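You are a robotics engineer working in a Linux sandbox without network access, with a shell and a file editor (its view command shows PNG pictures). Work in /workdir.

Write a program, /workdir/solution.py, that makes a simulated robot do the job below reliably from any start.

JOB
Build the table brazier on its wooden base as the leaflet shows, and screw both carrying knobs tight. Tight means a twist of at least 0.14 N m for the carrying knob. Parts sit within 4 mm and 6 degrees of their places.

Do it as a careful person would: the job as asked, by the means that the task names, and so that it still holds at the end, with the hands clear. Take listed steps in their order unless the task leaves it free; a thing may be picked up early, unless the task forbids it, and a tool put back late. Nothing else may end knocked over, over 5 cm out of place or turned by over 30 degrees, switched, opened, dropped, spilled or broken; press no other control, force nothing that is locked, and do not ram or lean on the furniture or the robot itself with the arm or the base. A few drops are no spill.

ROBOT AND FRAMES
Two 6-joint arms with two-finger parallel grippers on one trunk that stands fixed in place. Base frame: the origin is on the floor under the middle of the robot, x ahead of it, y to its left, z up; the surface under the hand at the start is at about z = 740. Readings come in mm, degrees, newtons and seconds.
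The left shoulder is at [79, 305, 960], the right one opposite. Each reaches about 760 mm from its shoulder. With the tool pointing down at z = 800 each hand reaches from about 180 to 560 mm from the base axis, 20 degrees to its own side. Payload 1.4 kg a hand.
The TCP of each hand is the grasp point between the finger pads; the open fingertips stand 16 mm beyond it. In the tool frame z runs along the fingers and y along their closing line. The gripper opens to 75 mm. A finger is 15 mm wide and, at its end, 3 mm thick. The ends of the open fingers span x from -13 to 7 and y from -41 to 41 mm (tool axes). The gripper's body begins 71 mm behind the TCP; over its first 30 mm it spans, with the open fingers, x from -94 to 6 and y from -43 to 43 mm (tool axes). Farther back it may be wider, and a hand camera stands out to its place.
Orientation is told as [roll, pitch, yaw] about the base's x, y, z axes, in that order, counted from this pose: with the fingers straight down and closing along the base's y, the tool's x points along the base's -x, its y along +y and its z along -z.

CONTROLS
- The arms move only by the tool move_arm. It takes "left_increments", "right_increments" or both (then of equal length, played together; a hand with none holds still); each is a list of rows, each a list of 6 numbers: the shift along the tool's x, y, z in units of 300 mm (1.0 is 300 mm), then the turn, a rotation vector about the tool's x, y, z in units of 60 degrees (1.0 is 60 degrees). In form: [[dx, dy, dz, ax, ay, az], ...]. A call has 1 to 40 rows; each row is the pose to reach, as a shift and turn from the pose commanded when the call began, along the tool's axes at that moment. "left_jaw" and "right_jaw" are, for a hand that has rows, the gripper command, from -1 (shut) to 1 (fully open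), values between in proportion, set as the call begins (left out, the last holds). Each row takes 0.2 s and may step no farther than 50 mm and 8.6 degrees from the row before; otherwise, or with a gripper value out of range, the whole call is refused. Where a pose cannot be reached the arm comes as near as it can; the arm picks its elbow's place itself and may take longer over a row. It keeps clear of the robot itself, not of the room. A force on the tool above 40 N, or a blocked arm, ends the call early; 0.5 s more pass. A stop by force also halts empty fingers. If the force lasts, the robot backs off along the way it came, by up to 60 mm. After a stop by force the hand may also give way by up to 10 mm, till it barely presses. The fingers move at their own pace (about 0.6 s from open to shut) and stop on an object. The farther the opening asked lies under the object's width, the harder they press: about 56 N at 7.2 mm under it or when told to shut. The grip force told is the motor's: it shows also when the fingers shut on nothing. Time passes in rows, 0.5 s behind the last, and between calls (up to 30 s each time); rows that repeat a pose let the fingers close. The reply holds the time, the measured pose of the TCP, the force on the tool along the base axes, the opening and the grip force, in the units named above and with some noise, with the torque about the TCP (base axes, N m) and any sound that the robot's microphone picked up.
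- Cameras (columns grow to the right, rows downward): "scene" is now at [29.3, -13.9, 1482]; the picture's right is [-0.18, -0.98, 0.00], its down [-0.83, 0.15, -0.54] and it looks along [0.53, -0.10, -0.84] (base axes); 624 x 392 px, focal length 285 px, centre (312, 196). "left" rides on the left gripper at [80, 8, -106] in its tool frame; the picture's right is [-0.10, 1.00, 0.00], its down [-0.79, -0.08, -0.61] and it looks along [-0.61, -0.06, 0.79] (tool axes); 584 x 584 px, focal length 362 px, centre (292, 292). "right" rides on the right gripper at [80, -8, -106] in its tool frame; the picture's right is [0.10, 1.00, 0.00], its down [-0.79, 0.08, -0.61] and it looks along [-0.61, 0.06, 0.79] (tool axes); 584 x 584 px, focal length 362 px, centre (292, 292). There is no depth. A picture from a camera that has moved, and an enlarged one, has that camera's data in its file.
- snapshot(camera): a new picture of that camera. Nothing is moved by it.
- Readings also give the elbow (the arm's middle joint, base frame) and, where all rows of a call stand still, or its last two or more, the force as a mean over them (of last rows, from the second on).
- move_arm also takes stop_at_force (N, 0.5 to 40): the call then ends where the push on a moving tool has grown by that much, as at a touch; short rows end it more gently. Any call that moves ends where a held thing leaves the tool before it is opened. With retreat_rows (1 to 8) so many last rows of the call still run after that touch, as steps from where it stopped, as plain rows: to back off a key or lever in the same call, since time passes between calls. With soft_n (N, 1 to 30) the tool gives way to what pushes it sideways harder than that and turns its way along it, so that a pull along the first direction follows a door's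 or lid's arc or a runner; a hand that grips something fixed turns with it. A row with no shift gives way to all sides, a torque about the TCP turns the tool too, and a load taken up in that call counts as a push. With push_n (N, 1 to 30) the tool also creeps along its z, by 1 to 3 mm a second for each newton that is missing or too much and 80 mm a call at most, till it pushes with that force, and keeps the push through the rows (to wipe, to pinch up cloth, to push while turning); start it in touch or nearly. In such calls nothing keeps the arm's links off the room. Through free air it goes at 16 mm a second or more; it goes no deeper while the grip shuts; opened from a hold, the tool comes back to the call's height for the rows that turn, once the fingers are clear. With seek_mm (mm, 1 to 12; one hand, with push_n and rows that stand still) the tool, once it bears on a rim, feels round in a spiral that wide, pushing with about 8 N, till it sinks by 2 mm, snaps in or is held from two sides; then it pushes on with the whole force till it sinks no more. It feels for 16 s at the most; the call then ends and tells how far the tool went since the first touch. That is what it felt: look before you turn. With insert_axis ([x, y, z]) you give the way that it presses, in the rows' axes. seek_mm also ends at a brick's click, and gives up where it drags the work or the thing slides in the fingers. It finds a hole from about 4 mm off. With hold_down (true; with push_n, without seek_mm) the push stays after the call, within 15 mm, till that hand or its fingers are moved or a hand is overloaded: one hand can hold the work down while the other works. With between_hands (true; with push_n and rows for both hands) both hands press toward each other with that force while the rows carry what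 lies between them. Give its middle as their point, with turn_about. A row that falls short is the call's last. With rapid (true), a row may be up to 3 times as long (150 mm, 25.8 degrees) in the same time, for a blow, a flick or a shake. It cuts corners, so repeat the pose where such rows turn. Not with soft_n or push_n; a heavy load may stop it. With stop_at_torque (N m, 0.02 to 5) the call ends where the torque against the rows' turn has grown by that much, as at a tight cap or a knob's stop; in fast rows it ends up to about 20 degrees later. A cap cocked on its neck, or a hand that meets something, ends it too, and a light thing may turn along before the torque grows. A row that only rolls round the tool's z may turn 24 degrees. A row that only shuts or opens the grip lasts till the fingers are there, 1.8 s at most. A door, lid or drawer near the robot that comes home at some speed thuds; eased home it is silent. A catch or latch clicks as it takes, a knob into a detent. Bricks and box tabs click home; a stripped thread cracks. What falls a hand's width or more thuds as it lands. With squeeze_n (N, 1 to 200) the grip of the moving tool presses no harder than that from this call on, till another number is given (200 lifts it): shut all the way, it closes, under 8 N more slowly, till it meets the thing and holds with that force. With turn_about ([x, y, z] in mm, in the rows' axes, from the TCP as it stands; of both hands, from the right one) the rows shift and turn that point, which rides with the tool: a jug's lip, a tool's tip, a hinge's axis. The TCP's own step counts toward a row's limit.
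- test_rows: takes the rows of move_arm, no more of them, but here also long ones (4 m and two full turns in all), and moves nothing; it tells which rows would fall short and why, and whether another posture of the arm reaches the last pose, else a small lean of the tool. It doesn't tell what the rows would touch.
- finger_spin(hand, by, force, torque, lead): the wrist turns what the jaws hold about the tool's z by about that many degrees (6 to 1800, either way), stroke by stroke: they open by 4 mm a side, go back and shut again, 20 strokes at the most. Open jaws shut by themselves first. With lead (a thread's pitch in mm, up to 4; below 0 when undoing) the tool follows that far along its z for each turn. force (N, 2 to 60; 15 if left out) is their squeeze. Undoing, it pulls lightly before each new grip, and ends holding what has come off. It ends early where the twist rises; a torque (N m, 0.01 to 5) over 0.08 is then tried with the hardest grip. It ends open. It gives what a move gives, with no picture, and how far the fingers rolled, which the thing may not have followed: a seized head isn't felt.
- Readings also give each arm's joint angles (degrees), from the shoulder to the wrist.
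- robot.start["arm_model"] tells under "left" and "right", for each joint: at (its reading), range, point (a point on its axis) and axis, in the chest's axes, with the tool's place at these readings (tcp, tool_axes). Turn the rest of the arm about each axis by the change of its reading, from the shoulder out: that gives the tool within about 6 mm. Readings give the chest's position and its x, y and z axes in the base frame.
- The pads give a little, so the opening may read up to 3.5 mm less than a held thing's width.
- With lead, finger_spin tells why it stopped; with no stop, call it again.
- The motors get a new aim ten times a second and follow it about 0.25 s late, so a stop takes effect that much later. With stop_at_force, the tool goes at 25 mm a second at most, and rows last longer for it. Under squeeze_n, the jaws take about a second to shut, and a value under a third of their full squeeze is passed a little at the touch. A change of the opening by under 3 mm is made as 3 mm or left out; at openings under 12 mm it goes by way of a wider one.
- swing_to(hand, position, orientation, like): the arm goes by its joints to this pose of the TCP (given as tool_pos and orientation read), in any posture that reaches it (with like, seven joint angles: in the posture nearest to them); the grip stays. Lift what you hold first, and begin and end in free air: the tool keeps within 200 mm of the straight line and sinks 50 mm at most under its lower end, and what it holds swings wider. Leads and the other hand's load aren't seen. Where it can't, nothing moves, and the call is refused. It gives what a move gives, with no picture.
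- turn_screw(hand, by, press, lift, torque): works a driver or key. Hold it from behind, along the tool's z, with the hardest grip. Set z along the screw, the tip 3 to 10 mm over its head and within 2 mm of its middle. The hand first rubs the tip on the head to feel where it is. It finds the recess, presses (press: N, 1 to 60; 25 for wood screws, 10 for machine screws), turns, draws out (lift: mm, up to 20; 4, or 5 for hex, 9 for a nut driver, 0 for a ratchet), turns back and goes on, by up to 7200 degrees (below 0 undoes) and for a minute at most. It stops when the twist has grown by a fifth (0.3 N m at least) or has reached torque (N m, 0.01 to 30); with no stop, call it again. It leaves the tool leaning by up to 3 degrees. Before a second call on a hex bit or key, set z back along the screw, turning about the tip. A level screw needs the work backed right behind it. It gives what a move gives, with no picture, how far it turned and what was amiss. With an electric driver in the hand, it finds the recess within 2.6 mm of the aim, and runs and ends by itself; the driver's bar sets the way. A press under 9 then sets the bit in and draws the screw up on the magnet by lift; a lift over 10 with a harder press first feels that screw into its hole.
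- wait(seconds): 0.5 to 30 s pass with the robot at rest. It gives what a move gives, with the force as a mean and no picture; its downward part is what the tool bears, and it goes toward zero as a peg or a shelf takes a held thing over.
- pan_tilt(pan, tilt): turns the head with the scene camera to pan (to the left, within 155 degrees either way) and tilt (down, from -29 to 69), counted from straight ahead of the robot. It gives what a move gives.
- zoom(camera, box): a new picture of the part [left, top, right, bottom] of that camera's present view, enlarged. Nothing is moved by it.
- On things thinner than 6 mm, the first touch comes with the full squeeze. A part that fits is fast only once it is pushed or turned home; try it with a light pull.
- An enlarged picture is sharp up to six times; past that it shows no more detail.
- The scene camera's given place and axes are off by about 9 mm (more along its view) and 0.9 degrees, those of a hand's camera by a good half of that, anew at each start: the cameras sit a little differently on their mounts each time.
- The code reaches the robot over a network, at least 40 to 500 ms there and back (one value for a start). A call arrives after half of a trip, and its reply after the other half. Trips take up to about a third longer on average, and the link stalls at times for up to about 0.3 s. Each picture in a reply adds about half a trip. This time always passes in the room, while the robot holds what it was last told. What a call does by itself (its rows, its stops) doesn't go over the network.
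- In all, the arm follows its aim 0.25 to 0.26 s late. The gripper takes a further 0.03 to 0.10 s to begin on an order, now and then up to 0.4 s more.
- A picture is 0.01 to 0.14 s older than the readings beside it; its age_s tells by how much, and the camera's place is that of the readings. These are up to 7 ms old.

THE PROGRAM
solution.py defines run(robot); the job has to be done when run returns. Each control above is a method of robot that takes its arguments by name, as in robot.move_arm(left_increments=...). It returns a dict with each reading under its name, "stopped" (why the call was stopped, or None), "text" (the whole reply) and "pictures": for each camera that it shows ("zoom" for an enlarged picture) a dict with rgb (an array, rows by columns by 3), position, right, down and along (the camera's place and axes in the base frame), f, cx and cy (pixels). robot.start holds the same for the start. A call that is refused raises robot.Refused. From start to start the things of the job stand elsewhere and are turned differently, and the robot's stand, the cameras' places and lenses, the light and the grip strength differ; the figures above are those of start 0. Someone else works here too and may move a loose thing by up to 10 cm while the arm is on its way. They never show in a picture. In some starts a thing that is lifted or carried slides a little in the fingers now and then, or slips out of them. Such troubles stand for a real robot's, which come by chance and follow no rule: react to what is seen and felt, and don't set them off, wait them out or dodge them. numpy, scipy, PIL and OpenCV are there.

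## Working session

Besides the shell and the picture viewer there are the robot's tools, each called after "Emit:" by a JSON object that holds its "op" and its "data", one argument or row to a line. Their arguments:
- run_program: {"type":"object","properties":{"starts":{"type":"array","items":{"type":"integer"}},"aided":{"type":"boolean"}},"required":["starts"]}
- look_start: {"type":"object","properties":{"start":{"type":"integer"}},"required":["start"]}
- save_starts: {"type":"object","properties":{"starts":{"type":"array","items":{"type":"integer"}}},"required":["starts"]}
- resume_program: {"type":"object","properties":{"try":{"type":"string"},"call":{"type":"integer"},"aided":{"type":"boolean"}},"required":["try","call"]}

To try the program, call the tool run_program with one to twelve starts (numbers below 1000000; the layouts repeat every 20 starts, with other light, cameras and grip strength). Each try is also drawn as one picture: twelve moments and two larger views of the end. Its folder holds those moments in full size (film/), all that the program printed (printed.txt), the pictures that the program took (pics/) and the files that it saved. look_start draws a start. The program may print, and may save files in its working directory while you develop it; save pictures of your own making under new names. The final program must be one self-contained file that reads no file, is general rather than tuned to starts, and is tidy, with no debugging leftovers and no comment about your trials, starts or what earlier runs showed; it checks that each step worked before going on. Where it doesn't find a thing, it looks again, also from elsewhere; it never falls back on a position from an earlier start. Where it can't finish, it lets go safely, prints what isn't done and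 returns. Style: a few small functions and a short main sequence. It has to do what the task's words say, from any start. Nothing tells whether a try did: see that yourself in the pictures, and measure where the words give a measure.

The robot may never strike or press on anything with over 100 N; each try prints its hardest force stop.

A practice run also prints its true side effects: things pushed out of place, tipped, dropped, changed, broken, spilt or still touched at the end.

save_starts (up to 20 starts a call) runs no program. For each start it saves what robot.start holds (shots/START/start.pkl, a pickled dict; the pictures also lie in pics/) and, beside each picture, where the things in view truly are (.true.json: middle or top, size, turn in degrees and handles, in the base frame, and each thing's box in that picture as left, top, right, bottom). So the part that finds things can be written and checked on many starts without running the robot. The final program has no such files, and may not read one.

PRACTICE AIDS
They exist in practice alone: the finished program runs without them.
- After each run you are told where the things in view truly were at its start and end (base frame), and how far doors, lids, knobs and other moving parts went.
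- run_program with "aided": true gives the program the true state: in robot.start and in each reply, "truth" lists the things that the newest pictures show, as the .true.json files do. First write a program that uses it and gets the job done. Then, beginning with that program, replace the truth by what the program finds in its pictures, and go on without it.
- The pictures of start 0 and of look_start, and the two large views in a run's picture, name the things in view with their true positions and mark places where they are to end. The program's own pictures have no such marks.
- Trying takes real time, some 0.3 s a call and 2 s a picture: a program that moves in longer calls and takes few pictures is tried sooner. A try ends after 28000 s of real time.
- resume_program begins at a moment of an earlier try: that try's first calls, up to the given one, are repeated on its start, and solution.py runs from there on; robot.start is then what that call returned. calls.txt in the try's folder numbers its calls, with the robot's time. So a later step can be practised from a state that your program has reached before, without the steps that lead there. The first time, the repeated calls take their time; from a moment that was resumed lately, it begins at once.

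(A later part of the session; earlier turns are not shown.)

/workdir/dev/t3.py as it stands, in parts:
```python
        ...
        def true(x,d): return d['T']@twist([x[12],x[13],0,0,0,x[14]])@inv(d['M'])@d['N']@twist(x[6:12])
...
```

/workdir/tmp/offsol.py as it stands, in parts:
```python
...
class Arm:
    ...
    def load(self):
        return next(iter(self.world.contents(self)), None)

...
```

```bash
cd /workdir; python - <<'E'
import json,glob,numpy as np
np.set_printoptions(precision=1,suppress=True,linewidth=200)
for s in range(20):
    th=json.load(open(f'/workdir/shots/{s}/pics/000_scene.true.json'))['things']
    out=[]
    for names in (('notched end plate','side plate'),('grill bar',)):
        P=[t for t in th if t['name'] in names]
        if len(P)<2: out.append('-'); continue
        a=np.radians(P[0]['yaw']); C=np.array([t['centre'][:2] for t in P]); 
        u=C@[np.cos(a),np.sin(a)]; out.append(str(u-u.mean())+str([t['yaw'] for t in P][:2])+str(C[C[:,0].argmin()]))
    b=[t for t in th if t['name']=='brazier base'][0]
    print(s,b['centre'][:2],b['yaw'],*out)
E
sed -n '24,200p' runs/017_start33/log.txt | grep -v settle | cut -c1-100 | tail -50
```

```text
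0 [600.0, -98.0] -90.0 [ 0.3 -0.1 -0.4  0.2][-114.0, -114.0][462. 288.] [-0.2  0.4  0.  -0.4  0.2 -0.2][-92.0, -92.0][ 494. -474.]
1 [509.0, -9.0] -82.0 [ 0.3 -0.4 -0.1  0.2][-122.0, -122.0][511. 388.] [-0.6 -0.8  0.1 -0.1  0.7  0.5][-96.0, -96.0][ 446. -364.]
2 [563.0, 43.0] -83.0 [-0.1  0.1  0.  -0. ][-100.0, -100.0][434. 404.] [ 0.1  0.8  0.4  0.1 -0.5 -0.9][-108.0, -108.0][ 504. -304.]
3 [506.0, 21.0] 87.0 [ 0.3  0.   0.6 -0.9][-110.0, -110.0][465. 397.] [ 0.   0.2  0.4 -0.4 -0.3 -0.1][-84.0, -84.0][ 361. -318.]
4 [592.0, 24.0] -76.0 [-0.6  0.2 -0.2  0.6][-92.0, -92.0][474. 395.] [ 0.2  0.2  0.2  0.2  0.2 -0.8][-90.0, -90.0][ 480. -335.]
5 [548.0, 24.0] -98.0 [ 0.3  0.1 -0.1 -0.3][-65.0, -65.0][546. 363.] [-0.4 -0.3 -0.5  0.4  0.5  0.3][-80.0, -80.0][ 438. -331.]
6 [513.0, 20.0] 95.0 [-0.3 -0.1  0.4][-62.0, -62.0][572. 343.] [ 0.4 -0.2  0.1 -0.5 -0.1  0.3][-101.0, -101.0][ 504. -322.]
7 [547.0, -76.0] -80.0 [-0.2 -0.   0.   0.2][-76.0, -76.0][490. 245.] [ 0.1 -0.1 -0.4  0.4  0.1 -0.1][-99.0, -99.0][ 477. -435.]
8 [512.0, 0.0] -90.0 [ 0.5 -0.2  0.2 -0.5][-70.0, -70.0][443. 331.] [-0.2  0.2 -0.6 -0.1  0.3  0.5][-75.0, -75.0][ 394. -389.]
9 [525.0, 30.0] -90.0 [-0.6 -0.1  0.2  0.5][-103.0, -103.0][516. 418.] [-0.5 -0.1  0.3 -0.3  0.1  0.5][-88.0, -88.0][ 467. -288.]
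10 [496.0, 23.0] -91.0 [-0.8  0.6 -0.6  0.8][-81.0, -81.0][500. 386.] [ 0.3 -0.2  0.3 -0.3  0.2 -0.3][-85.0, -85.0][ 412. -326.]
11 [567.0, -61.0] -84.0 [ 0.6 -0.2  0.2 -0.6][-93.0, -93.0][448. 288.] [-0.2 -0.3 -0.  -0.1 -0.2  0.7][-109.0, -109.0][ 497. -378.]
12 [519.0, -24.0] -91.0 [ 0.7 -0.2  0.2 -0.7][-111.0, -111.0][475. 358.] [ 0.3  0.2  0.  -0.1 -0.2 -0.3][-83.0, -83.0][ 459. -368.]
13 [540.0, 36.0] -97.0 [-0.1 -0.3  0.3  0.1][-82.0, -82.0][506. 364.] [ 0.  0.  0. -0. -0. -0.][-103.0, -103.0][ 418. -300.]
14 [534.0, -22.0] -89.0 [-0.   0.   0.5 -0.5][-69.0, -69.0][529. 288.] [ 0.7  0.1  0.6  0.  -0.5 -1.1][-98.0, -98.0][ 431. -368.]
15 [494.0, -34.0] -94.0 [-0.4 -0.3 -0.2  0.8][-67.0, -67.0][432. 246.] [ 0.5 -0.1  0.3 -0.3  0.1 -0.5][-88.0, -88.0][ 394. -366.]
16 [492.0, -30.0] -92.0 [-0.4  0.6 -0.6  0.4][-67.0, -67.0][478. 280.] [-0.3  0.3  0.1 -0.3  0.2  0. ][-105.0, -105.0][ 483. -360.]
17 [552.0, -7.0] -95.0 [-0.1  0.  -0.5  0.6][-65.0, -65.0][529. 299.] [ 0.6  0.4  0.3  0.1 -0.1 -1.3][-96.0, -96.0][ 444. -339.]
18 [515.0, -60.0] -83.0 [ 0.2  0.3  0.2 -0.7][-90.0, -90.0][385. 301.] [-1.1 -0.6 -0.2  0.2  0.7  1.1][-98.0, -98.0][ 417. -405.]
19 [558.0, -77.0] -85.0 [-0.2  0.2 -0.2  0.2][-64.0, -64.0][565. 239.] [-0.4  0.3 -0.  -0.3  0.4  0.1][-89.0, -89.0][ 429. -443.]
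[610 1128] ask 30 w 31.2 6.9 lag -0.57 T 0.12 at [-1.8  1.9 -2.2]
[612 1130] ask 30 w 31.2 6.1 lag -0.48 T 0.1 at [-2.8  0.3 -2.3]
[614 1134] ask 30 w 31.2 6.6 lag -0.38 T 0.12 at [-2.9  0.6 -2.2]
[616 1136] ask 30 w 31.2 5.8 lag -0.67 T 0.12 at [-2.4  1.6 -2.3]
[618 1140] ask 30 w 31.2 7.5 lag -0.26 T -0.02 at [-2.6 -0.1 -2.8]
[620 1143] ask 30 w 31.2 7.6 lag -0.37 T 0.15 at [-3.4 -0.2 -2.2]
[622 1146] ask 30 w 31.2 5.9 lag -0.76 T 0.13 at [-2.6  1.6 -3.1]
[624 1149] ask 30 w 31.2 7.0 lag -0.77 T 0.12 at [-3.2  1.1 -2.4]
[626 1153] ask 30 w 31.2 6.8 lag -0.36 T 0.1 at [-2.5  0.2 -2.7]
[628 1156] ask 30 w 31.2 7.2 lag -0.55 T 0.09 at [-1.7  0.5 -2.2]
[630 1159] ask 30 w 31.2 7.1 lag -0.46 T 0.16 at [-1.5  0.3 -2.4]
[632 1162] ask 30 w 31.2 6.9 lag -0.67 T 0.11 at [-3.   0.2 -2.1]
[634 1167] ask 30 w 31.2 7.9 lag -0.17 T 0.12 at [-3.4 -0.1 -1.9]
[636 1170] ask 30 w 31.2 8.7 lag -1.15 T 0.2 at [-2.2  1.7 -1.8]
[638 1173] ask 30 w 31.5 6.7 lag -1.35 T 0.2 at [-0.6  1.6 -1.6]
[640 1176] ask 30 w 30.8 10.8 lag -2.05 T 0.26 at [ 0.1  3.9 -1.9]
[642 1180] ask 31 w 31.5 3.7 lag -1.17 T 0.16 at [-1.3  1.9 -2.1]
[644 1183] ask 30.5 w 31.2 4.5 lag -1.25 T 0.17 at [-1.3  1.3 -1.6]
[646 1187] ask 29 w 30.8 15.3 lag -2.23 T 0.26 at [ 0.2  3.4 -2.1]
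[649 1191] slow 96.0 yaw 97.8 lag -0.03 T 0.0 head pan, tilt: [0.0, 55.9]
[650 1192] slow 94.5 yaw 97.6 lag -1.33 T 0.15 head pan, tilt: [0.0, 55.9]
[651 1192] slow 93.0 yaw 97.4 lag -2.62 T 0.46 head pan, tilt: [0.0, 55.9]
[652 1194] slow 91.5 yaw 97.1 lag -3.83 T 0.54 head pan, tilt: [0.0, 55.9]
[653 1194] slow 90.0 yaw 96.4 lag -4.64 T 0.65 head pan, tilt: [0.0, 55.9]
[654 1195] slow 88.5 yaw 94.9 lag -4.64 T 0.76 head pan, tilt: [0.0, 55.9]
[655 1196] slow 87.0 yaw 93.5 lag -4.74 T 0.65 head pan, tilt: [0.0, 55.9]
[656 1197] slow 85.5 yaw 91.8 lag -4.53 T 0.62 head pan, tilt: [0.0, 55.9]
[657 1198] slow 84.0 yaw 90.4 lag -4.63 T 0.61 head pan, tilt: [0.0, 55.9]
[658 1199] slow 82.5 yaw 88.3 lag -4.01 T 0.65 head pan, tilt: [0.0, 55.9]
[659 1200] slow 81.0 yaw 87.1 lag -4.3 T 0.47 head pan, tilt: [0.0, 55.9]
[660 1201] slow 79.5 yaw 84.6 lag -3.31 T 0.53 head pan, tilt: [0.0, 55.9]
[661 1202] slow 78.0 yaw 83.4 lag -3.59 T 0.48 head pan, tilt: [0.0, 55.9]
[662 1203] slow 76.5 yaw 82.1 lag -3.79 T 0.6 head pan, tilt: [0.0, 55.9]
[663 1204] slow 75.0 yaw 81.4 lag -4.59 T 0.56 head pan, tilt: [0.0, 55.9]
[664 1204] slow 73.5 yaw 80.4 lag -5.09 T 0.83 head pan, tilt: [0.0, 55.9]
[665 1205] slow 72.0 yaw 79.3 lag -5.5 T 0.72 head pan, tilt: [0.0, 55.9]
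[666 1206] slow 70.5 yaw 78.3 lag -5.99 T 0.86 head pan, tilt: [0.0, 55.9]
[667 1207] slow 69.0 yaw 77.0 lag -6.19 T 0.86 head pan, tilt: [0.0, 55.9]
[668 1208] slow 67.5 yaw 76.0 lag -6.69 T 0.96 head pan, tilt: [0.0, 55.9]
[669 1209] slow 66.0 yaw 73.9 lag -6.09 T 0.8 head pan, tilt: [0.0, 55.9]
[670 1210] slow 64.5 yaw 71.7 lag -5.38 T 0.89 head pan, tilt: [0.0, 55.9]
[671 1211] slow 63.0 yaw 70.2 lag -5.37 T 0.74 head pan, tilt: [0.0, 55.9]
[672 1212] slow 61.5 yaw 67.7 lag -4.37 T 0.65 head pan, tilt: [0.0, 55.9]
[673 1213] slow 60.0 yaw 66.1 lag -4.26 T 0.6 head pan, tilt: [0.0, 55.9]
[674 1214] slow 58.5 yaw 64.7 lag -4.36 T 0.47 head pan, tilt: [0.0, 55.9]
[675 1215] slow 57.0 yaw 62.5 lag -3.65 T 0.38 head pan, tilt: [0.0, 55.9]
[676 1216] slow 55.5 yaw 61.0 lag -3.65 T 0.45 head pan, tilt: [0.0, 55.9]
[677 1216] slow 54.0 yaw 59.9 lag -4.05 T 0.53 head pan, tilt: [0.0, 55.9]
[678 1218] slow 52.5 yaw 59.1 lag -4.75 T 0.57 head pan, tilt: [0.0, 55.9]
[678 1218] cpu 3.682392705
```

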